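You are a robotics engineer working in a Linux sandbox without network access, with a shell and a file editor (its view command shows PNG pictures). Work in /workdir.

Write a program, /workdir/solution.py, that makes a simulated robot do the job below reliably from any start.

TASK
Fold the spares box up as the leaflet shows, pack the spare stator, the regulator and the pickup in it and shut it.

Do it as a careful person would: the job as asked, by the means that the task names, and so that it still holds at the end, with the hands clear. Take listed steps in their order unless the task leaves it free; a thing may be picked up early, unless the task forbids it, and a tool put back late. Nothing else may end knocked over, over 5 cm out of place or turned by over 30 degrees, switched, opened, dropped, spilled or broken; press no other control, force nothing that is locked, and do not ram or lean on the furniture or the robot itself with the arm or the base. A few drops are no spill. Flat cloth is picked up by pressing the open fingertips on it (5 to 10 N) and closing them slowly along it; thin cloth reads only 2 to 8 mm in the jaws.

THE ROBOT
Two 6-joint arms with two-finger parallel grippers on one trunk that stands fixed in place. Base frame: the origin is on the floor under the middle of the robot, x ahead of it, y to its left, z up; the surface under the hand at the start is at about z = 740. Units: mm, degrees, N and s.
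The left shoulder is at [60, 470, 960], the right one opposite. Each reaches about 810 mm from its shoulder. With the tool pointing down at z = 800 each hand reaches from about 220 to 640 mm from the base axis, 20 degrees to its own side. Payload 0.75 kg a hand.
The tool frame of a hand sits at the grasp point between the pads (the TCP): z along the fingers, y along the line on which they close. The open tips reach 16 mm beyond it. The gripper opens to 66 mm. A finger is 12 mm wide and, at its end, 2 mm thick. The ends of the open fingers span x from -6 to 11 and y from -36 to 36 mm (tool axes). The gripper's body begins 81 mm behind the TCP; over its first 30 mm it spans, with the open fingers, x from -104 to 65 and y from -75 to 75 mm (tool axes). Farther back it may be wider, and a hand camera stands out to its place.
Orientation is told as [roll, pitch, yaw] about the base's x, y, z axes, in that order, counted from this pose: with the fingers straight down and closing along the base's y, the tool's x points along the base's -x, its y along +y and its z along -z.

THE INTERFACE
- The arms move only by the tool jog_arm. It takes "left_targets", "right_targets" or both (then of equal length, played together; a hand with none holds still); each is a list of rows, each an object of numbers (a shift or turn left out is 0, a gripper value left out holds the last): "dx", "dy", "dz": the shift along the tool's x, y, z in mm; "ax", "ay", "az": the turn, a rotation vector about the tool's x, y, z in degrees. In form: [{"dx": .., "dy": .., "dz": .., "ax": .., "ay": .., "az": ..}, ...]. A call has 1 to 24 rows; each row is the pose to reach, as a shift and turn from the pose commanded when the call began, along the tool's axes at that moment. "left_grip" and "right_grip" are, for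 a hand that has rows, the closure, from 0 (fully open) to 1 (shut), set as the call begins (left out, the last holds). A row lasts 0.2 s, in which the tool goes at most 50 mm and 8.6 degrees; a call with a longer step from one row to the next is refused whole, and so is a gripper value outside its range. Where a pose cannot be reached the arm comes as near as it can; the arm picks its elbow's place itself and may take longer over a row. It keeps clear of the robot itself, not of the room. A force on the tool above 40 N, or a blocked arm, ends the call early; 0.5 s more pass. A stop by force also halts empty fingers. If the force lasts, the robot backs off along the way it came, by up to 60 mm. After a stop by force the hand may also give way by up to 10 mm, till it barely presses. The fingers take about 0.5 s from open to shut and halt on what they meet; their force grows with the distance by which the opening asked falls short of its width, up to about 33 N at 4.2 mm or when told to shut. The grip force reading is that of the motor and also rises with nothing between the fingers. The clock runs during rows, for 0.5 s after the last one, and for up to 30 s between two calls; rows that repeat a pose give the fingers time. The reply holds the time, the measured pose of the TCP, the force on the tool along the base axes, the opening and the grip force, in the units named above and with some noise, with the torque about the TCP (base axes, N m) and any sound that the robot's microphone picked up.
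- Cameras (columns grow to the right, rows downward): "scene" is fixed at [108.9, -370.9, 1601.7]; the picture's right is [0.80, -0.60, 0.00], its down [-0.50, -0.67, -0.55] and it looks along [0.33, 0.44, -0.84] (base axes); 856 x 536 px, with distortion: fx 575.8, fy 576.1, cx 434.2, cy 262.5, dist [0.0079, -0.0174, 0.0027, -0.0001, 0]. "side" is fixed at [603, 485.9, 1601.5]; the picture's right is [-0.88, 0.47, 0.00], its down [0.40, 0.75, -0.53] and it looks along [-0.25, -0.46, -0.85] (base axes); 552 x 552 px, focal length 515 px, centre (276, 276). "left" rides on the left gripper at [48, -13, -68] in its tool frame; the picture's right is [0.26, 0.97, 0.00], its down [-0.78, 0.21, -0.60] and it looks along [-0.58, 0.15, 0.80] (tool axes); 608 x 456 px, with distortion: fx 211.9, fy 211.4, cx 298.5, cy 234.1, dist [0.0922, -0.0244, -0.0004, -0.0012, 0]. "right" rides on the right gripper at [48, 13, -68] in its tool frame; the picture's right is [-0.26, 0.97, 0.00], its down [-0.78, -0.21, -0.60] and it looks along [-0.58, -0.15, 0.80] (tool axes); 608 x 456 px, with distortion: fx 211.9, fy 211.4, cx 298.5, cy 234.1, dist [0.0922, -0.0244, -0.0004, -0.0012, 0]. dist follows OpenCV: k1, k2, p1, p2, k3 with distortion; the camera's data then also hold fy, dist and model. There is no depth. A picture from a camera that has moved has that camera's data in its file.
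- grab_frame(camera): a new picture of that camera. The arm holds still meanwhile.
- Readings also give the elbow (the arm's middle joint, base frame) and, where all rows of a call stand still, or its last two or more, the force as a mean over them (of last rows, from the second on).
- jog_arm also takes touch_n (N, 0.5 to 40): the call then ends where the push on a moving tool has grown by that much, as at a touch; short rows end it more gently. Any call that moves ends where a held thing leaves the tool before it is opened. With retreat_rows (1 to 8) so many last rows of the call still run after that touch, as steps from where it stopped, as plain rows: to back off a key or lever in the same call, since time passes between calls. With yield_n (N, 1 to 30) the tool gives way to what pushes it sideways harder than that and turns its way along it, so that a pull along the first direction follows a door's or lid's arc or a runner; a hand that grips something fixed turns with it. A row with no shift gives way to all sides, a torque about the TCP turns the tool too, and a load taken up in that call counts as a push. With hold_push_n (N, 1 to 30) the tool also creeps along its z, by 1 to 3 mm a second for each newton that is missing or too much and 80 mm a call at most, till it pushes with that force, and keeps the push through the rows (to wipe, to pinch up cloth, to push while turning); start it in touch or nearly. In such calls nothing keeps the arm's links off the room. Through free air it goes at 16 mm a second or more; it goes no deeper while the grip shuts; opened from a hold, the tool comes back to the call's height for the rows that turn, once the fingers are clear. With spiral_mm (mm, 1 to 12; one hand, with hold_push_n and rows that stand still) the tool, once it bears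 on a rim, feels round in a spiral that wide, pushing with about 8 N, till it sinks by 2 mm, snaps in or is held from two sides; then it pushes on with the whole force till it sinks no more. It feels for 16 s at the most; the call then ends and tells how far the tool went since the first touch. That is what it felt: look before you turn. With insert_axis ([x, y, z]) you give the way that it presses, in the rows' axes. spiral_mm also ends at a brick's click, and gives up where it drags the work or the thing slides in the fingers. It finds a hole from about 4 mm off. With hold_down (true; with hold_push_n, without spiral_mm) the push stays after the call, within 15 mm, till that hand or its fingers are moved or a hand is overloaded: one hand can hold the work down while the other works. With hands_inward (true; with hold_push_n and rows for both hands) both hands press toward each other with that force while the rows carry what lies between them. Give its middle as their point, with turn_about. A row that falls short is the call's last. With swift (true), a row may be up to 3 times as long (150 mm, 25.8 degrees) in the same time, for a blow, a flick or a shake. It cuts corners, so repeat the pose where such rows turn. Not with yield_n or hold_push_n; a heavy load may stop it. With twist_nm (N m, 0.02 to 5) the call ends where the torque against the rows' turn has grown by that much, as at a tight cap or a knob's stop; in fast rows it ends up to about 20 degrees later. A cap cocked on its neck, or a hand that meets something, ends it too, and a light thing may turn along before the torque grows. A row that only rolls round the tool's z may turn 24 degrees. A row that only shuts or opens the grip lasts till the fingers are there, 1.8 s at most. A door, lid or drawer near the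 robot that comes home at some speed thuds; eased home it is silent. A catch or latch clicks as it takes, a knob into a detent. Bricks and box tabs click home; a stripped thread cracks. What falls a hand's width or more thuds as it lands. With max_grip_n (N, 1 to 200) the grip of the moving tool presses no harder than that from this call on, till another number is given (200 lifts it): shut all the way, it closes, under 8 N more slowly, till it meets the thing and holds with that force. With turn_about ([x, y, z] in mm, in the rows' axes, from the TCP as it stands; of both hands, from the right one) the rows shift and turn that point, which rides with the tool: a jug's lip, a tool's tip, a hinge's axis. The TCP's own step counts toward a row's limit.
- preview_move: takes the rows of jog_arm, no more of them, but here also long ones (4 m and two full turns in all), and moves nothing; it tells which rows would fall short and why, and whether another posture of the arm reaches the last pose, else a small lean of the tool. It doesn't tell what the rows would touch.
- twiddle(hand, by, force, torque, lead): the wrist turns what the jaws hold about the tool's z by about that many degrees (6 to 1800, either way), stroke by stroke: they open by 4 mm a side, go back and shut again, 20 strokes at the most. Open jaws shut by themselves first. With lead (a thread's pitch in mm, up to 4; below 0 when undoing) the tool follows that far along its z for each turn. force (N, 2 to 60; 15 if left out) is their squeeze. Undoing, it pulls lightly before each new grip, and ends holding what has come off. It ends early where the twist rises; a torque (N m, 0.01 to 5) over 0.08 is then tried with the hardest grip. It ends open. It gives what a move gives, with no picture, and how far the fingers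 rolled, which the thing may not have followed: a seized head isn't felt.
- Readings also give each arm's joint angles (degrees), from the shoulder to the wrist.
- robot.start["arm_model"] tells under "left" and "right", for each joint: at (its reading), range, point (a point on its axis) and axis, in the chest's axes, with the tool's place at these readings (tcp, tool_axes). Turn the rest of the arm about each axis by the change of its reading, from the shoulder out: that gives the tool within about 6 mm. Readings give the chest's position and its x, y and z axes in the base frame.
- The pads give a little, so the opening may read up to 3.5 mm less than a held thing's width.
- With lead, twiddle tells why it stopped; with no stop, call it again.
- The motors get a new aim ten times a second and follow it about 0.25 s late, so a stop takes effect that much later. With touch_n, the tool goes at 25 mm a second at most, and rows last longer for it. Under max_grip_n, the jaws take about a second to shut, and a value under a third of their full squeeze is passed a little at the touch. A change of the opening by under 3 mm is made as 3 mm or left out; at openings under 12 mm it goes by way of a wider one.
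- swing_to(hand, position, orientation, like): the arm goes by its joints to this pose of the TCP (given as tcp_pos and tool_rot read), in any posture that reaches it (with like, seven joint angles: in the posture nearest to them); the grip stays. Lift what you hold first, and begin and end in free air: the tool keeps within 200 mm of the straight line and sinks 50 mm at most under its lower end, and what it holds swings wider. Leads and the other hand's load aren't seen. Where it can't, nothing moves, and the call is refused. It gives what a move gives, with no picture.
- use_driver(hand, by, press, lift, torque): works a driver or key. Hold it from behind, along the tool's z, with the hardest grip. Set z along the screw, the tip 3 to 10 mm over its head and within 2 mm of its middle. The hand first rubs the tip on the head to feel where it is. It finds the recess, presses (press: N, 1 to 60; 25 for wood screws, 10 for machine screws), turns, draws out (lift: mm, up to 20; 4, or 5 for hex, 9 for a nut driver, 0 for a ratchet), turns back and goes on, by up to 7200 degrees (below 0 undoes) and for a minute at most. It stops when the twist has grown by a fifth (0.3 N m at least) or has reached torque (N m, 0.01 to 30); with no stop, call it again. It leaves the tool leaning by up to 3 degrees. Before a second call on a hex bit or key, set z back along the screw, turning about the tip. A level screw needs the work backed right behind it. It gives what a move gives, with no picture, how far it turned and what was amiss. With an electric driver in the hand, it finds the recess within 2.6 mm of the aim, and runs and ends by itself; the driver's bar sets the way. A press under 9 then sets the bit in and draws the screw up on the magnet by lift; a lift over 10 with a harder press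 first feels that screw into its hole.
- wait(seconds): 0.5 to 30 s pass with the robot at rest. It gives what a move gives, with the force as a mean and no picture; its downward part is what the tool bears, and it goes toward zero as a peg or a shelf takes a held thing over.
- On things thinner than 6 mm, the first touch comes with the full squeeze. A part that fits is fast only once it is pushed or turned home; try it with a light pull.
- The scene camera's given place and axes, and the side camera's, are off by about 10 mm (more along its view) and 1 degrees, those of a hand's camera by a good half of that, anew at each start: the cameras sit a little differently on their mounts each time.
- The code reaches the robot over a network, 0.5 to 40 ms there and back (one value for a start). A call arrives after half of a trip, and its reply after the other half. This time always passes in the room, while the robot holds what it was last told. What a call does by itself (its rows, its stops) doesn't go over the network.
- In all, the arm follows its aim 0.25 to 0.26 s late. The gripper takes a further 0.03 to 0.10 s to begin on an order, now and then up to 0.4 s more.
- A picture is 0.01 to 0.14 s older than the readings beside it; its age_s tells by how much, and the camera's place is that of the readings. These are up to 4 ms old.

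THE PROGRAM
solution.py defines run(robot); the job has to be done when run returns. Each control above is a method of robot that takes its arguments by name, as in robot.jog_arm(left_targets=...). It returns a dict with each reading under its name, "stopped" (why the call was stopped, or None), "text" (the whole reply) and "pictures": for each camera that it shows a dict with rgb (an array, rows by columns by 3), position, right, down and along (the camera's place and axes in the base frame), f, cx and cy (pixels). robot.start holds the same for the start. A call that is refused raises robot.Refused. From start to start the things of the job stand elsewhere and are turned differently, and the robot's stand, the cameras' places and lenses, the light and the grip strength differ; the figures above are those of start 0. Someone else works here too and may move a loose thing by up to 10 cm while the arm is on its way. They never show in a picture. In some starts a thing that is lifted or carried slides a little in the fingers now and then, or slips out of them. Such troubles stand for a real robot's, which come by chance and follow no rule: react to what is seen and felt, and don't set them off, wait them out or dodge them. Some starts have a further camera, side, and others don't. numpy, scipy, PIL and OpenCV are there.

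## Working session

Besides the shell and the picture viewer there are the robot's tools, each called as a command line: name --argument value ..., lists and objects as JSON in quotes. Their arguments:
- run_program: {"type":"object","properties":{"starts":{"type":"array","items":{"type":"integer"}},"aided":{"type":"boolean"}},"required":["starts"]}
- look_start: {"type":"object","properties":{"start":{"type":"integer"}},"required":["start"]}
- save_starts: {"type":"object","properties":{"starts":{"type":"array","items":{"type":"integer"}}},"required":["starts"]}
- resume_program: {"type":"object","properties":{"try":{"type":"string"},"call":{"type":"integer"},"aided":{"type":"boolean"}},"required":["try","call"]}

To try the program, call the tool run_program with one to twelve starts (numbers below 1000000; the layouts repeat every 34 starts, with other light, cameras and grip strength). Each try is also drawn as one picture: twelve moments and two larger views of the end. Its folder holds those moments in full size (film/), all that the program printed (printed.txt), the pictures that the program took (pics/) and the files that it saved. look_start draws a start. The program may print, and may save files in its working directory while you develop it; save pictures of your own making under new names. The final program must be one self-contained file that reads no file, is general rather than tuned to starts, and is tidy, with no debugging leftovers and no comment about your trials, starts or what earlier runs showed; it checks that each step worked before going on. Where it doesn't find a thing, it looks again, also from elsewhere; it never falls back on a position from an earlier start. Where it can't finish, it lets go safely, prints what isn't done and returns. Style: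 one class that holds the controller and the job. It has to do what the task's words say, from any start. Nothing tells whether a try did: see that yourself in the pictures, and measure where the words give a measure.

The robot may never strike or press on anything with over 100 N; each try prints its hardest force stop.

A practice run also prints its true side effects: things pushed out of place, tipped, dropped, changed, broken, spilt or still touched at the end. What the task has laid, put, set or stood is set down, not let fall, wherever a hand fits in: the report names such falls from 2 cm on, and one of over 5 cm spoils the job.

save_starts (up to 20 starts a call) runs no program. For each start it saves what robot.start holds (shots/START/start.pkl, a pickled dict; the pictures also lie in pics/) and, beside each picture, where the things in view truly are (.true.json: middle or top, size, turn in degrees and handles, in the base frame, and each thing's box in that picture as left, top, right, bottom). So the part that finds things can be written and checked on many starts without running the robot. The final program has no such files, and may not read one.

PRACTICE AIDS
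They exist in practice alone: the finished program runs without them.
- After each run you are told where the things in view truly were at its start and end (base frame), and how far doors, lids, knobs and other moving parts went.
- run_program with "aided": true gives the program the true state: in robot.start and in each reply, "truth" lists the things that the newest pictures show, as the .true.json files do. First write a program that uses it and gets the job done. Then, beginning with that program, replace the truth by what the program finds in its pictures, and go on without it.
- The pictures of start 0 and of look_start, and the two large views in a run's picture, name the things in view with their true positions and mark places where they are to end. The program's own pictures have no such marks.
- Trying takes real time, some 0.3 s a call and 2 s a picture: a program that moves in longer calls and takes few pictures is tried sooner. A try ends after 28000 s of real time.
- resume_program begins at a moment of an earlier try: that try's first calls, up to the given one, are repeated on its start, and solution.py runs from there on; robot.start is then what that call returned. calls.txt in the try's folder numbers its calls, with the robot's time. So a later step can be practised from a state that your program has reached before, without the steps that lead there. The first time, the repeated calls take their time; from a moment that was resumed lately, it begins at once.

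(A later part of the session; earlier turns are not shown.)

```bash
cd /workdir; cat dev/a_head.py dev/b_motion.py
```

```text
"""Folds the spares box from its flat blank, packs the three spares and shuts it.

Units are mm, degrees and N. The box frame has its origin on the table under the middle of the
floor, u across the blank, v along it toward the lid, and z up.
"""
import contextlib
import itertools

import cv2
import numpy as np
from scipy.ndimage import map_coordinates
from scipy.spatial.transform import Rotation


class SparesBoxJob:
    HANDS = ("left", "right")
    TABLE = 740.0
    CARD = 3.0
    TIP = 16.0
    DOWN = np.diag([-1.0, 1.0, -1.0])
    JOINTS = [0, 1, 3, 4, 5, 6]

    # Panels of the blank: parent, a point on the crease, the crease's axis, convex outline.
    PANELS = {
        "floor": (None, None, None, [(-96.5, -76.6), (96.5, -76.6), (96.5, 76.8), (-96.5, 76.8)]),
        "front": ("floor", (0, -76.6), (-1, 0), [(-96, -127.5), (96, -127.5), (96, -76.6), (-96, -76.6)]),
        "top": ("front", (0, -127.5), (-1, 0), [(-93, -134.4), (93, -134.4), (93, -127.5), (-93, -127.5)]),
        "inner": ("top", (0, -134.4), (-1, 0), [(-91, -183.2), (91, -183.2), (93, -134.4), (-93, -134.4)]),
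        "back": ("floor", (0, 76.8), (1, 0), [(-96, 76.8), (96, 76.8), (96, 127.7), (-96, 127.7)]),
        "lid": ("back", (0, 127.7), (1, 0), [(-91.8, 127.7), (91.8, 127.7), (91.8, 271.1), (-91.8, 271.1)]),
        "flap": ("lid", (0, 271.1), (1, 0), [(-87, 271.1), (87, 271.1), (76, 313.3), (-76, 313.3)]),
    }
    for s, mark in ((1, "+"), (-1, "-")):
        for name, parent, point, axis, outline in (
                ("side", "floor", (96.5, 0), (0, -s), [(96.5, -73.2), (147.7, -73.2), (147.7, 73.2), (96.5, 73.2)]),
                ("front ear", "side" + mark, (0, -73.2), (-1, 0),
                 [(99.5, -132), (136, -132), (145.6, -113), (145.6, -73.2), (99.5, -73.2)]),
                ("back ear", "side" + mark, (0, 73.2), (1, 0),
                 [(99.5, 73.2), (145.6, 73.2), (145.6, 113), (136, 132), (99.5, 132)]),
                ("wing", "lid", (91.8, 0), (0, -s),
                 [(91.8, 135), (103, 139), (114, 148), (125, 163), (135, 181), (135, 248.5), (91.8, 264.5)])):
            PANELS[name + mark] = (parent, (s * point[0], point[1]), axis, (np.array(outline) * (s, 1))[::s])
    del s, mark, name, parent, point, axis, outline
    CREASES = list(PANELS)[1:]

    # Parts: outer radius, the turn after which they look the same;
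    # the ways round that the jaws can take them, their opening, the width that they then hold, the tips'
    # height and the grip's distance from the middle; their place in the box and the tool's yaw there.
    PARTS = {
        "stator": {"radius": 40, "period": 45, "grasps": range(-105, 180, 15), "open": 44, "held": (18, 34),
                   "height": 9, "offset": 25, "goal": (-38, 2), "yaw": -90},
        "regulator": {"radius": 38, "period": 360, "grasps": (0, 90, 180, 270), "open": 66, "held": (48, 62),
                      "height": 6, "offset": 0, "goal": (46, 14), "yaw": 0},
        "pickup": {"radius": 28, "period": 180, "grasps": (0, 180), "open": 66, "held": (15, 58),
                   "height": 7, "offset": 0, "goal": (44, -38), "yaw": -90},
    }

    class Unfinished(Exception):
        """A step that could not be done."""

    class Setback(Exception):
        """A try at a step that went wrong."""

    def __init__(self, robot):
        self.robot = robot
        self.reading = dict(robot.start)
        self.arm = robot.start["arm_model"]
        self.links = {h: self.measure_links(h) for h in self.HANDS}
        self.mount = {h: self.camera_mount(h, robot.start["pictures"][h]) for h in self.HANDS}
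        self.fixed_cameras = [c for c in robot.start["pictures"] if c not in self.HANDS]
        self.setup_model()
        self.setup_motion()
        self.clicks = 0
        self.holds = {}  # how a hand holds the box down
        self.bias = {h: np.zeros(3) for h in self.HANDS}  # where a fingertip last felt the table
        self.loose = {}  # the creases that the step in hand can change, with their ranges
        self.places = {}  # x, y and yaw of each part
        self.packed = set()
        self.carried = None  # the part in the right hand, and the pose in which it was gripped
        self.edge = self.vacant = None  # the table's near edge, and the spots that are free for a part

    # ------------------------------------------------------------------ geometry

    @staticmethod
    def turn(vector):
        """Rotation matrix of a rotation vector in degrees."""
        x, y, z = np.radians(np.asarray(vector, float))
        return cv2.Rodrigues(np.array([x, y, z]))[0]

    @staticmethod
    def turn_of(matrix):
        return Rotation.from_matrix(matrix).as_rotvec(degrees=True)

    @classmethod
    def tool(cls, yaw, tilt=0.0, toward=0.0):
        """Tool axes: fingers down, turned by yaw, then tilted so that they point toward an azimuth."""
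        a = np.radians(toward)
        return cls.turn([tilt * np.sin(a), -tilt * np.cos(a), 0]) @ cls.turn([0, 0, yaw]) @ cls.DOWN

    @staticmethod
    def yaw_of(axes):
        return np.degrees(np.arctan2(-axes[0, 1], axes[1, 1]))

    def forward(self, hand, q):
        """TCP, tool axes, joint axes and joint places for the six joint angles q."""
        model = self.arm[hand]
        rot, shift, axes, points = np.eye(3), np.array([0.0, 0.0, 960.0]), [], []
        for angle, j in zip(q, self.JOINTS):
            axis, point = np.array(model["axis"][j]), np.array(model["point"][j])
            axes.append(rot @ axis)
            points.append(rot @ point + shift)
            step = self.turn(axis / np.linalg.norm(axis) * (angle - model["at"][j]))
            shift = shift + rot @ (point - step @ point)
            rot = rot @ step
        return rot @ model["tcp"] + shift, rot @ np.array(model["tool_axes"]).T, np.array(axes), np.array(points)

    def jacobian(self, hand, q):
        p, R, axes, points = self.forward(hand, q)
        return p, R, np.vstack([np.radians(np.cross(axes, p - points).T), axes.T])

    def measure_links(self, hand):
        """The shoulder's place, the links' lengths and the arm's axes with all joints at zero."""
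        tcp, axes, joint_axes, points = self.forward(hand, np.zeros(6))
        upper, fore = points[2] - points[1], points[4] - points[2]
        return {"shoulder": points[1], "upper": np.linalg.norm(upper), "fore": np.linalg.norm(fore),
                "hand": np.linalg.norm(tcp - points[4]), "axes": axes,
                "signs": np.round(joint_axes[np.arange(6), [2, 1, 1, 2, 1, 2]]),
                "lean": np.degrees([np.arctan2(upper[0], upper[2]), np.arctan2(fore[0], fore[2])]),
                "limits": np.array(self.arm[hand]["range"])[self.JOINTS]}

    def inverse(self, hand, pose, near=None):
        """Joint angles for a pose, and the room in degrees that the tightest joint has left."""
        links = self.links[hand]
        wrist = pose[0] - links["hand"] * pose[1][:, 2] - links["shoulder"]
        a, b, span = links["upper"], links["fore"], np.linalg.norm(wrist)
        reach = min(span, a + b - 0.01)
        azimuth = np.degrees(np.arctan2(wrist[1], wrist[0]))
        upper = np.degrees(np.arccos(wrist[2] / span) - np.arccos((a * a + reach * reach - b * b) / (2 * a * reach)))
        bend = np.degrees(np.arccos((reach * reach - a * a - b * b) / (2 * a * b)))
        shoulder, pitch = upper - links["lean"][0], upper + bend - links["lean"][1]
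        rest = (self.turn([0, 0, azimuth]) @ self.turn([0, pitch, 0])).T @ pose[1] @ links["axes"].T
        flex = np.degrees(np.arccos(np.clip(rest[2, 2], -1, 1)))
        roll, spin = np.degrees([np.arctan2(rest[1, 2], rest[0, 2]), np.arctan2(rest[2, 1], -rest[2, 0])])
        options = [(np.array([azimuth, shoulder, pitch - shoulder, roll + flip, flex * (1 - flip / 90), spin + flip])
                    * links["signs"] + 180) % 360 - 180 for flip in (0, 180)]
        if near is None:
            q = min(options, key=lambda q: abs(q[3]) + 100 * (q[4] < 0))
        else:
            q = min((near + (q - near + 180) % 360 - 180 for q in options), key=lambda q: np.abs(q - near).sum())
        return q, min(np.min(q - links["limits"][:, 0]), np.min(links["limits"][:, 1] - q), (a + b - 8 - span) / 2)

    def joints(self, hand):
        return np.array(self.reading[hand + "_joint angles"])[self.JOINTS]

    def read_pose(self, hand):
        rot = Rotation.from_euler("xyz", self.reading[hand + "_tool_rot"], degrees=True).as_matrix()
        return np.array(self.reading[hand + "_tcp_pos"], float), rot @ self.DOWN

    def corrected(self, hand, pose, q, offsets):
        """The pose to which the joints' offsets carry a pose that is read at the angles q."""
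        p0, R0 = self.forward(hand, q)[:2]
        p1, R1 = self.forward(hand, q + offsets)[:2]
        return pose[0] + p1 - p0, R1 @ R0.T @ pose[1]

    def pose(self, hand):
        """Where the TCP truly is."""
        return self.corrected(hand, self.read_pose(hand), self.joints(hand), self.state[self.slot[hand]][:6])

    # ------------------------------------------------------------------ motion

    STIFFNESS = np.radians([60.0, 200.0, 190.0, 15.0, 60.0, 10.0])  # N m a degree
    FRICTION = 6.0  # by so much a pressing hand reads more than it presses

    def setup_motion(self):
        """Each joint trails its command by a sag, and by a play against the way that it last went."""
        self.command = {h: self.read_pose(h) for h in self.HANDS}
        self.aim = {h: self.joints(h) for h in self.HANDS}
        self.way = {h: np.zeros(6) for h in self.HANDS}
        self.push = {h: np.zeros(3) for h in self.HANDS}
        self.shut_jaws = {h: False for h in self.HANDS}
        self.trail = {h: np.zeros((6, 2)) for h in self.HANDS}
        self.trail_cov = {h: np.tile(np.diag([0.3, 0.1]) ** 2, (6, 1, 1)) for h in self.HANDS}

    def between(self, a, b, share):
        return a[0] + share * (b[0] - a[0]), self.turn(share * self.turn_of(b[1] @ a[1].T)) @ a[1]

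    def gap(self, a, b):
        """Shift and turn from pose a to pose b."""
        return np.r_[b[0] - a[0], self.turn_of(b[1] @ a[1].T)]

    def note(self, reply):
        self.reading.update(reply)
        self.clicks += str(reply.get("heard")).count("click")
        return reply

    def offsets(self, hand):
        return self.state[self.slot[hand][:6]]

    def aimed(self, hand):
        """The true pose at which the hand was last aimed."""
        return self.forward(hand, self.aim[hand] + self.offsets(hand))[:2]

    def lead(self, hand, q, way, push):
        """By how much the command has to lie ahead of the angles q to get there and push."""
        p, _, J = self.jacobian(hand, q)
        out = np.linalg.norm((p - self.links[hand]["shoulder"])[:2]) / 500
        sag = np.array([0, 0.25 - 0.6 * out ** 2, 0, 0, 0, 0]) + self.trail[hand][:, 0]
        play = np.array([0.35, 0.3 + 0.5 * out ** 2, 0.42, 0.1, 0.12, 0.3]) + self.trail[hand][:, 1]
        return sag + np.maximum(play, 0) * way + np.degrees(J[:3].T) @ push / 1000 / self.STIFFNESS

    def send(self, rows, **options):
        """Plays rows of poses, as the readings would show them."""
        targets = {}
        for hand, poses in rows.items():
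            p0, R0 = self.command[hand]
            steps = [np.r_[R0.T @ (p - p0), self.turn_of(R0.T @ R)].tolist() for p, R in poses]
            targets[hand + "_targets"] = [dict(zip(("dx", "dy", "dz", "ax", "ay", "az"), s)) for s in steps]
        self.shut_jaws.update({h: options[h + "_grip"] == 1 for h in rows if h + "_grip" in options})
        reply = self.note(self.robot.jog_arm(**targets, **options))
        if not reply["stopped"] and "short" not in reply["text"]:
            self.command.update({hand: poses[-1] for hand, poses in rows.items()})
            return
        for hand in self.HANDS if reply["stopped"] else rows:
            self.command[hand], self.aim[hand] = self.read_pose(hand), self.joints(hand)
            self.way[hand], self.push[hand] = np.zeros(6), np.zeros(3)
            self.trail_cov[hand][:, 0, 0] += 0.5
        raise self.Setback(reply["stopped"] or "a pose was out of reach")

    def drive(self, courses, push=None, free=False, rest=0, **options):
        """Leads the joints through rows of angles. With free, what they miss by is taken as friction."""
        rows = {}
        for hand, course in courses.items():
            force = np.asarray((push or {}).get(hand, np.zeros(3)), float)
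            forces = force if force.ndim == 2 else [force] * len(course)
            rows[hand] = []
            for q, force in zip(course, forces):
                step = q - self.aim[hand]
                self.way[hand] = np.clip(self.way[hand] + step / 0.04, -1, 1)
                self.trail_cov[hand][:, 0, 0] += 0.001 * np.abs(step[:3]).sum()
                self.aim[hand], self.push[hand] = q, force
                rows[hand].append(self.forward(hand, q + self.lead(hand, q, self.way[hand], force))[:2])
        rows = self.subdivide({h: self.command[h] for h in rows}, rows, 49, 8.4)
        rows = {hand: poses + poses[-1:] * rest for hand, poses in rows.items()}
        for first in range(0, len(next(iter(rows.values()))), 24):
            self.send({hand: poses[first:first + 24] for hand, poses in rows.items()}, **options)
        for hand in courses if free else ():
            for j, miss in enumerate(self.joint_miss(hand)):
                H, P = np.array([1, self.way[hand][j]]), self.trail_cov[hand][j] + np.diag([0.06, 0.02]) ** 2
                gain = P @ H / (H @ P @ H + 0.05 ** 2)
                self.trail[hand][j] = np.clip(self.trail[hand][j] + gain * miss, (-2, -0.4), (2, 0.4))
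                self.trail_cov[hand][j] = P - np.outer(gain, H @ P)

    def joint_miss(self, hand):
        return self.aim[hand] - self.joints(hand)

    def subdivide(self, starts, paths, step, turn):
        """Cuts paths of equal length into rows of at most step mm and turn degrees."""
        rows = {hand: [] for hand in paths}
        for k in range(len(next(iter(paths.values())))):
            ends = {h: (path[k - 1] if k else starts[h], path[k]) for h, path in paths.items()}
            gaps = [self.gap(*pair) for pair in ends.values()]
            count = max(max(np.linalg.norm(g[:3]) / step, np.linalg.norm(g[3:]) / turn, 0.1) for g in gaps)
            count = int(np.ceil(count))
            for hand, pair in ends.items():
                rows[hand] += [self.between(*pair, (i + 1) / count) for i in range(count)]
        return rows

    def solve(self, hand, pose, near=None):
        q, room = self.inverse(hand, pose, near)
        if room < 0:
            raise self.Setback(f"the {hand} arm can't reach {np.round(pose[0])}")
        return q

    def move(self, paths, step=8.0, **options):
        """Moves hands along straight lines through true poses, step mm a row."""
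        courses = {}
        for hand, poses in self.subdivide({h: self.aimed(h) for h in paths}, paths, step, 5).items():
            q, courses[hand] = self.aim[hand] + self.offsets(hand), []
            for pose in poses:
                q = self.solve(hand, pose, q)
                courses[hand].append(q - self.offsets(hand))
        self.drive(courses, **options)

    def travel(self, targets, **options):
        """Moves hands through free air by their joints, easing in at the end."""
        ends = {h: self.solve(h, pose) - self.offsets(h) for h, pose in targets.items()}
        count = int(max(np.max(np.abs(ends[h] - self.aim[h]) / (3, 3, 4, 7, 6, 7.5)) for h in ends)) + 1
        shares = np.r_[np.arange(1, count), count - 0.4, count - 0.1, count] / count
        courses = {h: [self.aim[h] + s * (q - self.aim[h]) for s in shares] for h, q in ends.items()}
        self.drive(courses, free=True, **options)

    def rise(self, hand, height):
        """Lifts a hand straight up till its fingertips are that far over the table."""
        self.holds.pop(hand, None)
        p, R = self.pose(hand)
        lift = self.TABLE + height - p[2] - self.TIP * R[2, 2]
        if lift > 5:
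            self.move({hand: [(p + (0, 0, 5), R), (p + (0, 0, lift), R)]}, step=25)

    def park(self, hand, R=None):
        """Takes a hand out of the other's way, and there turns it about to suit the tool axes R."""
        self.rise(hand, 90)
        spot = np.array([350.0, 300.0 if hand == "left" else -300.0, self.TABLE + 190])
        for axes in (self.aimed(hand)[1], R):
            if axes is not None:
                pose = max(((spot, self.tool(self.yaw_of(axes) + turn)) for turn in (0, -20, 20)),
                           key=lambda pose: min(self.inverse(hand, pose)[1], 5))
                if np.linalg.norm(self.gap(self.aimed(hand), pose)) > 15:
                    self.travel({hand: pose})

    def approach(self, hand, pose, height=90):
        """Brings a hand to a pose from straight above."""
        lift = max(0, self.TABLE + height - pose[0][2] - self.TIP * pose[1][2, 2])
        above = pose[0] + (0, 0, lift), pose[1]
        gap = self.gap(self.aimed(hand), above)
        if np.linalg.norm(gap[3:]) > 100:
            self.park(hand, pose[1])
        if np.linalg.norm(gap[:2]) > 30 or np.linalg.norm(gap[3:]) > 12:
            self.rise(hand, height)
            self.travel({hand: above})
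        if np.linalg.norm(self.gap(self.aimed(hand), pose)) > 0.1:
            self.move({hand: [pose]}, step=20, free=True)

    def miss(self, hand):
        """From where the fingertips are to where they were aimed."""
        (p0, R0), (p1, R1) = self.pose(hand), self.aimed(hand)
        return p1 - p0 + self.TIP * (R1[:, 2] - R0[:, 2])

    def effort(self, hand):
        """The force with which the hand pushes, from how far its joints are held off their aim."""
        give = np.degrees(self.jacobian(hand, self.aim[hand])[2][:3].T) / 1000 / self.STIFFNESS[:, None]
        return self.push[hand] + np.linalg.lstsq(give, self.joint_miss(hand), rcond=None)[0]

    def settle(self, *hands, within=1.0):
        """Corrects the command until hands in free air are where they were aimed."""
        for _ in range(4):
            hands = [h for h in hands if np.linalg.norm(self.miss(h)) > within]
            if not hands:
                return True
            for hand in hands:
                miss = self.joint_miss(hand)
                self.way[hand] = np.where(np.abs(miss) > (0.07, 0.07, 0.1, 0.3, 0.2, 0.6), np.sign(miss), self.way[hand])
            self.drive({h: [self.aim[h]] for h in hands}, free=True)
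        return False

    def synchronise(self, hand):
        """Tells the arm its pose in absolute terms, so that its command is exactly known."""
        p, R = self.read_pose(hand)
        orientation = Rotation.from_matrix(R @ self.DOWN).as_euler("xyz", degrees=True)
        self.note(self.robot.swing_to(hand=hand, position=p.tolist(), orientation=orientation.tolist(),
                                      like=list(self.reading[hand + "_joint angles"])))
        self.command[hand], self.aim[hand] = (p, R), self.joints(hand)

    def grip(self, hand, width, **options):
        closure = {hand + "_grip": float(np.clip(1 - width / 66.0, 0, 1))}
        self.send({hand: [self.command[hand]]}, **closure, **options)

    def level_frame(self):
        return self.box_frame()[0], self.turn([0, 0, self.state[self.slot["box"][5]]])

    def at(self, point, R, side=0.0):
        """The TCP pose that puts the fingertip at y = side on a point, both given in the box frame."""
        origin, axes = self.level_frame()
        return origin + axes @ (np.asarray(point, float) - R @ (3, side, self.TIP)), axes @ R

    def tip(self, hand, side=0.0):
        """Where the fingertip at y = side is in the box frame."""
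        (p, R), (origin, axes) = self.pose(hand), self.level_frame()
        return axes.T @ (p + R @ (3, side, self.TIP) - origin)

    def force(self, vector):
        """A force given in the box frame, along the base's axes."""
        return np.asarray(vector, float) @ self.level_frame()[1].T
```

```bash
cd /workdir; cat dev/cc_parts.py dev/e_pack.py
```

```text
    # ------------------------------------------------------------------ seeing the parts and the table

    @classmethod
    def solids(cls, part):
        """A part as upright prisms, lowest first: outline, foot, top, and the colours of sides and top."""
        def block(x, y, width, depth):
            return np.array([(-1, -1), (1, -1), (1, 1), (-1, 1)]) * (width / 2, depth / 2) + (x, y)

        def disc(radius):
            return radius * np.array([cls.turn([0, 0, a])[:2, 0] for a in range(0, 360, 15)])

        if part == "stator":
            poles = [block(32, 0, 14, 19) @ cls.turn([0, 0, a])[:2, :2] for a in range(0, 360, 45)]
            return ([(disc(27), 0, 22, 0.13, 0.13)] + [(pole, 0, 22, 0.2, 0.16) for pole in poles]
                    + [(disc(19), 18, 18, 0.45, 0.45), (disc(13), 18, 18, None, None)])
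        if part == "regulator":
            return ([(block(0, 5, 56, 44), 0, 8, 0.55, 0.45), (block(0, -23, 23, 12), 1, 15, 0.15, 0.15)]
                    + [(block(8.2 * k, 5.5, 2.5, 45), 8, 22, 0.5, 0.5) for k in range(-3, 4)]
                    + [(block(8.2 * k, 5.5, 2.8, 45), 22, 22, 1.0, 1.0) for k in range(-3, 4)])
        brass = (0.6, 0.56, 0.28)
        return [(block(0, 0, 52, 18), 0, 2, brass, brass), (block(0, 0, 24, 22), 2, 21, 0.15, 0.15)]

    def outline(self, part, yaw):
        """The corners of a part that is turned by yaw."""
        return np.vstack([solid[0] for solid in self.solids(part)]) @ self.turn([0, 0, -yaw])[:2, :2]

    def clear_map(self, view, xs, ys, height):
        """A view's colours over a grid on the table, and where the view is clear of its own fingers."""
        pixels = self.table_map(view, xs, ys, height).astype(np.float32)
        valid = np.all((pixels > 1) & (pixels < np.array(view["light"].shape[::-1]) - 2), -1)
        if view["camera"] in self.HANDS:
            eye = self.camera_pose(view)
            points = np.stack(np.broadcast_arrays(xs[None], ys[:, None], self.TABLE + height), -1)
            rays = (points - eye[0]) @ eye[1]
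            valid &= np.linalg.norm(rays[..., :2], axis=-1) < 1.8 * rays[..., 2]
            (shift, axes), errors = self.mount[view["camera"]], self.state[self.slot[view["camera"]][6:]]
            x, y, z = np.moveaxis(rays @ (self.turn(errors[3:]) @ axes).T, -1, 0)
            ahead, beside, behind = shift + errors[:3] - (11, 0, self.TIP)
            passes_at = beside + y / np.maximum(z / -behind, -x / (ahead + 30))
            valid &= (x * behind < z * ahead) | (np.abs(passes_at) < view["width"] / 2 - 2) & (x > -1.3 * z)
        return cv2.remap(view["colour"].astype(np.float32), pixels[..., 0], pixels[..., 1], cv2.INTER_LINEAR), valid

    def parts_map(self, view, xs, ys):
        """A map at the parts' height, where it is clear, and where it shows neither card nor a packed part."""
        image, valid = self.clear_map(view, xs, ys, 12)
        red, green, blue = np.moveaxis(image + 0.01, -1, 0)
        card = valid & (red > 1.22 * blue)
        if card.sum() > 1500:
            card &= green < red * (np.median(green[card] / red[card]) + 0.09)
            plain = cv2.morphologyEx(np.uint8(valid & ~card & (blue < 1.6 * red)), cv2.MORPH_OPEN, np.ones((3, 3))) > 0
        else:
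            plain = valid.copy()
        for part in self.packed:
            x, y, _ = self.places[part]
            plain &= np.hypot(xs[None] - x, ys[:, None] - y) > self.PARTS[part]["radius"] + 1
        return image, valid, plain

    def draw_part(self, part, yaw, shine, eye, ground, shadow, half):
        """A part with its shadow as a camera at eye, counted from the part's foot, maps it on the table."""
        def fill(corners, colour):
            hull = cv2.convexHull(np.round((corners + half) * 32).astype(np.int32))
            cv2.fillConvexPoly(image, hull, np.broadcast_to(colour, 3).tolist(), shift=4)

        def seen(outline, z):
            return eye[:2] + (outline @ turn - eye[:2]) * (eye[2] - 12) / (eye[2] - z)

        image, turn = np.tile(np.float32(ground), (4 * half + 1, 4 * half + 1, 1)), self.turn([0, 0, -yaw])[:2, :2]
        solids = self.solids(part)
        fill(seen(np.vstack([solid[0] for solid in solids if solid[2] > 5]), 0), shadow * ground)
        image = cv2.blur(cv2.blur(image, (25, 25)), (25, 25))
        for outline, foot, top, *colours in solids:
            for corners, colour in zip((np.r_[seen(outline, foot), seen(outline, top)], seen(outline, top)), colours):
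                fill(corners, np.minimum(shine * np.array(colour), 1.05) if colour else shadow ** 2 * ground)
        return cv2.GaussianBlur(image, (0, 0), 0.8 + eye @ eye / eye[2] / 170)[::2, ::2]

    def match_part(self, view, part, spot, reach):
        """The likeness, x, y and yaw of a part that lies within reach of a spot."""
        half = self.PARTS[part]["radius"] + 12
        grid = np.arange(-half - reach, half + reach + 1.0)
        image, valid, plain = self.parts_map(view, spot[0] + grid, spot[1] + grid)
        if valid[reach:-reach, reach:-reach].mean() < 0.8 or plain.sum() < 300:
            return 0.0, *spot[:2], 0.0
        if self.floor_under(spot) > self.TABLE:
            ground, shadow = np.array([0.62, 0.48, 0.34]), 1.0
        else:
            ground, shadow = np.median(image[plain & (image.mean(2) >= np.median(image[plain].mean(1)))], axis=0), 0.5
        image[~plain] = ground
        eye = self.camera_pose(view)[0]

        def with_detail(picture):
            return picture, picture - cv2.GaussianBlur(picture, (0, 0), 5)

        def match(x, y, yaw, shine, mask=None, within=np.inf):
            template = self.draw_part(part, yaw, shine, eye - (x, y, self.TABLE), ground, shadow, half)
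            scores = sum(cv2.matchTemplate(*pair, cv2.TM_CCOEFF_NORMED, mask=mask) / 2
                         for pair in zip(layers, with_detail(template)))
            near = np.isfinite(scores) & (np.hypot(xs[None] - x, ys[:, None] - y) < within)
            _, score, _, (i, j) = cv2.minMaxLoc(np.where(near, scores, -1))
            patch = image[j:j + len(template), i:i + len(template)]
            score -= 0.3 * max(0, abs(np.log(patch.std((0, 1)).mean() / template.std((0, 1)).mean() + 0.01)) - 0.3)
            return float(score), xs[i], ys[j], yaw, shine

        layers, xs, ys = with_detail(image), spot[0] + grid[half:-half], spot[1] + grid[half:-half]
        _, x, y, yaw, _ = max(match(*spot[:2], yaw, 1.25) for yaw in range(0, self.PARTS[part]["period"], 10))
        likeness, *best = max(match(x, y, yaw + turn, shine) for turn in range(-6, 7, 2) for shine in (0.9, 1.25, 1.7))
        # What lies beside a part must not pull the match off by a fin.
        silhouette = np.zeros((2 * half + 1, 2 * half + 1), np.uint8)
        cv2.fillConvexPoly(silhouette, cv2.convexHull(np.int32(self.outline(part, best[2]) + half)), 1)
        return likeness, *match(*best, cv2.dilate(silhouette, np.ones((17, 17), np.uint8)), 14)[1:4]

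    def spot_parts(self, view):
        """Matches the parts with the dark spots of a view. Yields a part, its likeness, x, y and yaw."""
        xs, ys = np.arange(200, 720, 2.0), np.arange(-650, 400, 2.0)
        image, valid, plain = self.parts_map(view, xs, ys)
        light = np.where(plain, image.max(2), np.percentile(image.max(2)[valid], 70))
        ground = cv2.medianBlur(np.clip(200 * light, 0, 255).astype(np.uint8), 71) / 200
        dark = cv2.GaussianBlur(np.clip(0.88 - light / (ground + 0.01), 0, 0.25) * (ground > 0.4), (0, 0), 7)
        near = valid & (np.hypot(xs[None] - view["position"][0], ys[:, None] - view["position"][1]) < 330)
        peaks = np.argwhere((dark == cv2.dilate(dark, np.ones((25, 25)))) & (dark > 0.025) & near)
        for (j, i), part in itertools.product(sorted(peaks, key=lambda peak: -dark[tuple(peak)])[:8], self.PARTS):
            yield part, self.match_part(view, part, (xs[i], ys[j]), 24)

    @staticmethod
    def assign(matches):
        """Gives each part its best match, the clearest first, and no two the same spot."""
        found = {}
        for part, match in sorted(matches, key=lambda entry: -entry[1][0]):
            if part not in found and all(np.hypot(match[1] - m[1], match[2] - m[2]) > 40 for m in found.values()):
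                found[part] = match
        return found

    def map_table(self, views):
        """Finds the table's near edge, and the spots at the right where a part can be set aside."""
        xs, ys = np.arange(120, 660, 2.0), np.arange(-460, 60, 2.0)
        maps = [self.clear_map(view, xs, ys, 0) for view in views]
        white = np.any([valid & (np.ptp(image, axis=2) < 0.16 * image.mean(2)) & (image.mean(2) > 0.4)
                        for image, valid in maps], 0)
        blank = np.zeros(white.shape, np.uint8)
        for name, (p, R) in self.panel_frames().items():
            corners = (p + np.array(self.PANELS[name][3]) @ R[:, :2].T)[:, :2] - (xs[0], ys[0])
            cv2.fillConvexPoly(blank, np.round(corners / 2).astype(np.int32), 1)
        bare = (cv2.dilate(blank, np.ones((21, 21), np.uint8)) == 0) & (ys > -310)[:, None]
        steps = np.zeros((2, len(xs) - 8))
        for image, valid in maps:
            near, far, both = image[:, :-8], image[:, 8:], (valid & bare)[:, :-8] & (valid & bare)[:, 8:]
            lows = np.min([image[:, k:k - 8].mean(2) for k in range(8)], 0)
            change = np.maximum(np.abs(far - near).max(2), far.mean(2) - lows) / (far.mean(2) + 0.05)
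            steps += [((change > 0.13) & both).sum(0), both.sum(0)]
        stepped = (steps[0] > 0.75 * steps[1]) & (steps[1] > 20) & (xs[4:-4] < 360)
        self.edge = xs[:-8][stepped].max(initial=150) + 2
        inside = cv2.distanceTransform(np.uint8(np.pad(white & (xs > self.edge), 1)), cv2.DIST_L2, 3)[1:-1, 1:-1] * 2
        spots = [(x, y, inside[j, i]) for i, x in enumerate(xs) for j, y in enumerate(ys) if i % 5 == j % 5 == 0
                 and x > 290 and y < -245 and np.hypot(x - 60, y + 470) < 565]
        spots = np.array(spots)
        self.vacant = spots[spots[:, 2] >= min(48, np.percentile(spots[:, 2], 90)), :2]

    # ------------------------------------------------------------------ packing and shutting

    def survey(self):
        """Looks over the table with the right hand's camera until the loose parts are found. Returns the views."""
        self.park("left")
        self.park("right", self.tool(90))
        self.grip("right", 66)
        views, matches, wanted = [], [], [part for part in self.PARTS if part not in self.packed]
        for x, ys, enough in ((370, (-350, -255, -160, -65), 0.7), (430, (-85, -190, -295, -400), 0.63),
                              (310, (-480, -380, -280, -180, -80, 0), 0.57)):
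            for y in ys:
                self.travel({"right": (np.array([x, y, 970.0]), self.tool(90))})
                views.append(self.grab("right"))
                matches += self.spot_parts(views[-1])
            found = self.assign(matches)
            if all(part in found and found[part][0] > enough for part in wanted):
                self.places.update({part: np.array(found[part][1:]) for part in wanted})
                self.park("right")
                return views
        raise self.Setback("not all parts are to be seen")

    def in_box(self, part):
        """A part's u, v and yaw in the box frame."""
        offset = self.places[part] - self.place()
        return offset @ self.turn([0, 0, self.place()[2]])

    def floor_under(self, spot):
        u, v, _ = (np.r_[spot[:2], 0] - self.place()) @ self.turn([0, 0, self.place()[2]])
        return self.TABLE + self.CARD * (abs(u) < 97 and abs(v) < 77)

    def grasp_pose(self, part, spot, R, above=0.0):
        """The TCP pose, with the tool axes R, for a part that is that far above a spot."""
        facts = self.PARTS[part]
        tips = np.r_[spot[:2] + facts["offset"] * R[:2, 1], self.floor_under(spot) + facts["height"] + above]
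        return tips - R @ (3, 0, self.TIP), R

    def viewpoint(self, part, R):
        """The pose from which the hand's camera sees a part ahead of the fingers."""
        return self.grasp_pose(part, self.places[part], R)[0] - R @ (20, 0, 64), R

    def bearing(self, spot):
        """The direction in which a spot lies from the right shoulder."""
        x, y = spot[:2] - self.links["right"]["shoulder"][:2]
        return np.degrees(np.arctan2(y, x))

    def hindrance(self, pose, width):
        """How many centimetres of the card's edges lie where the open hand would be."""
        x, y, z = ((self.place_marks(self.marks, self.state)[0] - pose[0]) @ pose[1]).T
        taper = np.interp(z, (-70, -18, self.TIP), (30, 16, 4))
        fingers = (z < self.TIP) & (np.abs(x) < taper + 5) & (np.abs(np.abs(y) - (width + taper) / 2) < taper / 2 + 1)
        body = (z < -70) & ((np.abs(x + 11) < 26) & (np.abs(y) < 75) | (np.abs(x + 20) < 85) & (np.abs(y) < 30))
        return np.sum(fingers | body) / 4

    def grasp_axes(self, part):
        """The most upright tool axes with which the right hand reaches a part and keeps clear of other things."""
        facts, place = self.PARTS[part], self.places[part]
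        outward = self.bearing(place)
        yaws = (np.array(facts["grasps"]) + (0 if facts["offset"] else place[2] + 90) + 110) % 360 - 110
        body = np.array([(x, y, z) for x, width, z in ((-104, 30, -93), (-37, 75, -73), (15, 75, -73), (65, 25, -72))
                         for y in (-width, width)])
        options = []
        for (grasp, yaw), tilt in itertools.product(zip(facts["grasps"], yaws), range(0, 31, 5)):
            R = self.tool(yaw, tilt, outward)
            poses = self.grasp_pose(part, place, R), self.grasp_pose(part, place, R, 45), self.viewpoint(part, R)
            corners = poses[0][0] + body @ R.T
            if min(self.inverse("right", pose)[1] for pose in poses) < 5 or corners[:, 0].min() < 188:
                continue
            fingers = (poses[0][0] + np.outer((-1, 1), R[:, 1]) * (facts["open"] / 2 + 5))[:, :2]
            crowding = sum(max(0, self.PARTS[other]["radius"] + 14 - np.linalg.norm(finger - spot[:2]))
                           for other, spot in self.places.items() if other != part for finger in fingers)
            cost = tilt + 60 * abs(R[2, 1]) + 2 * crowding + 5 * self.hindrance(poses[0], facts["open"])
            crosswise = not facts["offset"] and grasp % 180 != 0
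            options.append((cost + 15 * crosswise + 0.02 * abs(yaw - facts["yaw"]), yaw, tilt))
        if not options:
            del self.places[part]
            raise self.Setback(f"the {part} is out of reach")
        return self.tool(*min(options)[1:], outward)

    def inspect(self, part, R):
        """Measures a part's place from close above. Returns by how much it was off."""
        self.approach("right", self.viewpoint(part, R), height=100)
        likeness, *place = self.match_part(self.grab("right"), part, self.places[part], 40)
        if likeness < (0.46 if self.floor_under(place) > self.TABLE else 0.56):
            del self.places[part]
            raise self.Setback(f"the {part} isn't where it was")
        off, self.places[part] = place - self.places[part], np.array(place)
        period = self.PARTS[part]["period"]
        return np.hypot(*off[:2]) + abs((off[2] + period / 2) % period - period / 2) * (period > 90)

    def pick(self, part):
        """Grips a part with the right hand. Returns the tool's axes."""
        facts = self.PARTS[part]
        if part not in self.places:
            self.survey()
        self.park("left")
        self.rise("right", 90)
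        self.grip("right", facts["open"])
        for _ in range(3):
            if self.inspect(part, self.grasp_axes(part)) < 16:
                break
        R = self.grasp_axes(part)
        for _ in range(3):
            self.approach("right", self.grasp_pose(part, self.places[part], R, 32))
            self.settle("right", within=1.5)
            self.move({"right": [self.grasp_pose(part, self.places[part], R)]}, step=6)
            if self.miss("right")[2] > -9:
                break
            # The torque tells which finger has come down on the part.
            side = np.sign(np.cross(R[:, 1], (0, 0, 1)) @ self.reading["right_torque"])
            self.move({"right": [self.grasp_pose(part, self.places[part], R, 32)]}, step=12)
            self.places[part][:2] += 6 * side * R[:2, 1]
        else:
            raise self.Setback(f"the fingers don't get round the {part}")
        self.grip("right", 0)
        if not facts["held"][0] < self.reading["right_width"] < facts["held"][1]:
            raise self.Setback(f"the jaws missed the {part}")
        self.carried = part, self.places[part], R
        return R

    def check_load(self):
        part = self.carried[0]
        if self.reading["right_width"] < self.PARTS[part]["held"][0] - 6:
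            raise self.Setback(f"the {part} slipped from the jaws")

    def put(self, spot, R):
        """Sets the part that hangs over a spot down on it, and lifts the hand away."""
        part = self.carried[0]
        self.move({"right": [self.grasp_pose(part, spot, R, 12)]}, free=True)
        self.check_load()
        self.move({"right": [self.grasp_pose(part, spot, R, 1)] * 2}, step=4, push={"right": (0, 0, -3)})
        self.grip("right", min(self.reading["right_width"] + 12, 66))
        self.carried, self.places[part] = None, np.array(spot, float)
        p, R = self.pose("right")
        self.move({"right": [(p - 35 * R[:, 2], R)]}, step=12)
        self.rise("right", 80)

    def in_the_way(self, part):
        x, y, _ = self.places[part]
        upright = np.array([x, y, self.TABLE + 100]), self.tool(0)
        return y + self.PARTS[part]["radius"] > -192 or self.inverse("right", upright)[1] < 3

    def set_aside(self, part):
        """Moves a part to a free spot at the right, where the folding has no need of the table."""
        if part not in self.places:
            self.survey()
        if not self.in_the_way(part):
            return
        R = self.pick(part)
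        place = self.places[part]
        others = np.array([spot[:2] for other, spot in self.places.items() if other != part] + [(0, 0)])
        room = np.linalg.norm(self.vacant[:, None] - others, axis=2).min(1)
        cost = np.linalg.norm(self.vacant - place[:2], axis=1) + 2 * np.abs(self.vacant[:, 1] + 265)
        spot = self.vacant[np.argmin(cost + 30 * np.maximum(0, 108 - room))]
        turn = self.bearing(spot) - self.bearing(place)
        spot, axes = np.r_[spot, place[2] + turn], self.turn([0, 0, turn]) @ R
        self.move({"right": [self.grasp_pose(part, place, R, 38), self.grasp_pose(part, spot, axes, 38)]},
                  step=14, free=True)
        self.put(spot, axes)

    def lies_inside(self, part):
        """Whether a part lies on the box's floor, clear of where the lid's wings and flap come down."""
        u, v, yaw = self.in_box(part)
        return np.all(np.abs(self.outline(part, yaw) + (u, v - 3)) < (85, 60))

    def pack(self, part):
        """Lays a part into its corner of the box, and looks how it lies."""
        def over(u, v):
            return np.r_[self.place()[:2] + self.force((u, v, 0))[:2], place[2] + turn]

        facts = self.PARTS[part]
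        self.tow(self.packing_station())
        for _ in range(3):
            grasp = self.pick(part)
            place = self.places[part]
            turns = facts["yaw"] + self.place()[2] - self.yaw_of(grasp) + np.array([0, 0 if facts["offset"] else 180])
            turn = min((turns + 180) % 360 - 180, key=abs)
            R = self.turn([0, 0, turn]) @ grasp
            height = 44 if self.in_box(part)[1] < -140 else 70
            self.move({"right": [self.grasp_pose(part, place, grasp, height)]}, step=12, free=True)
            self.check_load()
            self.travel({"right": self.grasp_pose(part, over(facts["goal"][0], -142), R, height)})
            self.look(cameras=("right", "scene"))
            self.check_load()
            ahead, goal = over(facts["goal"][0], -135), over(*facts["goal"])
            path = (ahead, 68), (goal, 64), (goal, 34)
            self.move({"right": [self.grasp_pose(part, spot, R, above) for spot, above in path]}, step=15, free=True)
            self.settle("right", within=2)
            self.put(goal, R)
            self.inspect(part, R)
            if self.lies_inside(part):
                self.packed.add(part)
                return
        raise self.Setback(f"the {part} doesn't lie right")

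    def close_lid(self):
        """The left hand stands the back wall up and tips the lid down, while the right one tucks its flap in."""
        wall = self.flap_frame((0, 76.8), 90)[0]
        back = self.angle("back")

        def front(v, z):
            return self.at((0, v, z), self.tool(0, 52, 90))

        def astride(back, tilt=52.0, roll=0.0, away=0.0):
            R = self.turn([0, 0, -min(18, roll / 2)]) @ self.tool(-roll, tilt, -90)
            return self.at(wall(39, -3, back) + (0, away + roll / 15, 0), R, 33)

        self.grip("right", 0)
        self.approach("right", front(-115, 32))
        self.grip("left", 66)
        self.approach("left", astride(back, roll=90, away=70))
        self.look(cameras=self.HANDS)
        self.move({"right": [front(-86, 32)]}, free=True)
        self.settle("right")
        self.move({"right": [front(-79, 32)] * 2}, push={"right": self.force((0, 1.5, 0))})
        self.move({"left": [astride(back, roll=90, away=12)]}, free=True)
        angles = np.linspace(back, 88, 12)
        pushes = [self.force((0, -np.interp(a, (back, 88), (0, 3.5)), 0)) for a in angles]
        self.move({"left": [astride(a, roll=90) for a in angles]}, step=50,
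                  push={"left": np.array(pushes)})
        self.move({"left": [astride(88, 52, roll) for roll in range(85, -1, -5)]}, step=50,
                  push={"left": self.force((0, -3, 0))})
        for tilt in (46, 40, 35):
            self.move({"left": [astride(88, tilt)]}, step=50, push={"left": self.force((0, -3, -0.5))})
            if self.miss("left")[2] < -9:
                raise self.Setback("a wing catches on a side")
        before = self.tip("left", 33)
        self.move({"right": [front(-98, 35), front(-104, 93)]}, free=True)
        self.state[self.slot["place"][:2]] += self.force((0, (self.tip("left", 33) - before)[1], 0))[:2]
        self.move({"right": [front(-56, 93)]}, step=5, push={"right": self.force((0, 2, 0))})
        self.move({"left": [astride(88, 24)], "right": [front(-58, 64)]}, step=2,
                  push={"left": self.force((0, -2, -1)), "right": self.force((0, 2.5, 0))})
        if self.miss("left")[2] < -7:
            raise self.Setback("the flap doesn't go in")
        self.move({"right": [front(-100, 70)]})
        for tilt, down in ((18, 1), (13, 2), (10, 5), (9, 8), (12, 2), (20, 0)):
            self.move({"left": [astride(88, tilt)] * 2}, step=50, push={"left": self.force((0, -2, -down))})
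        self.move({"left": [astride(88, 20, away=12)]}, step=2)
        self.move({"left": [astride(88, 30, away=80)]})
```

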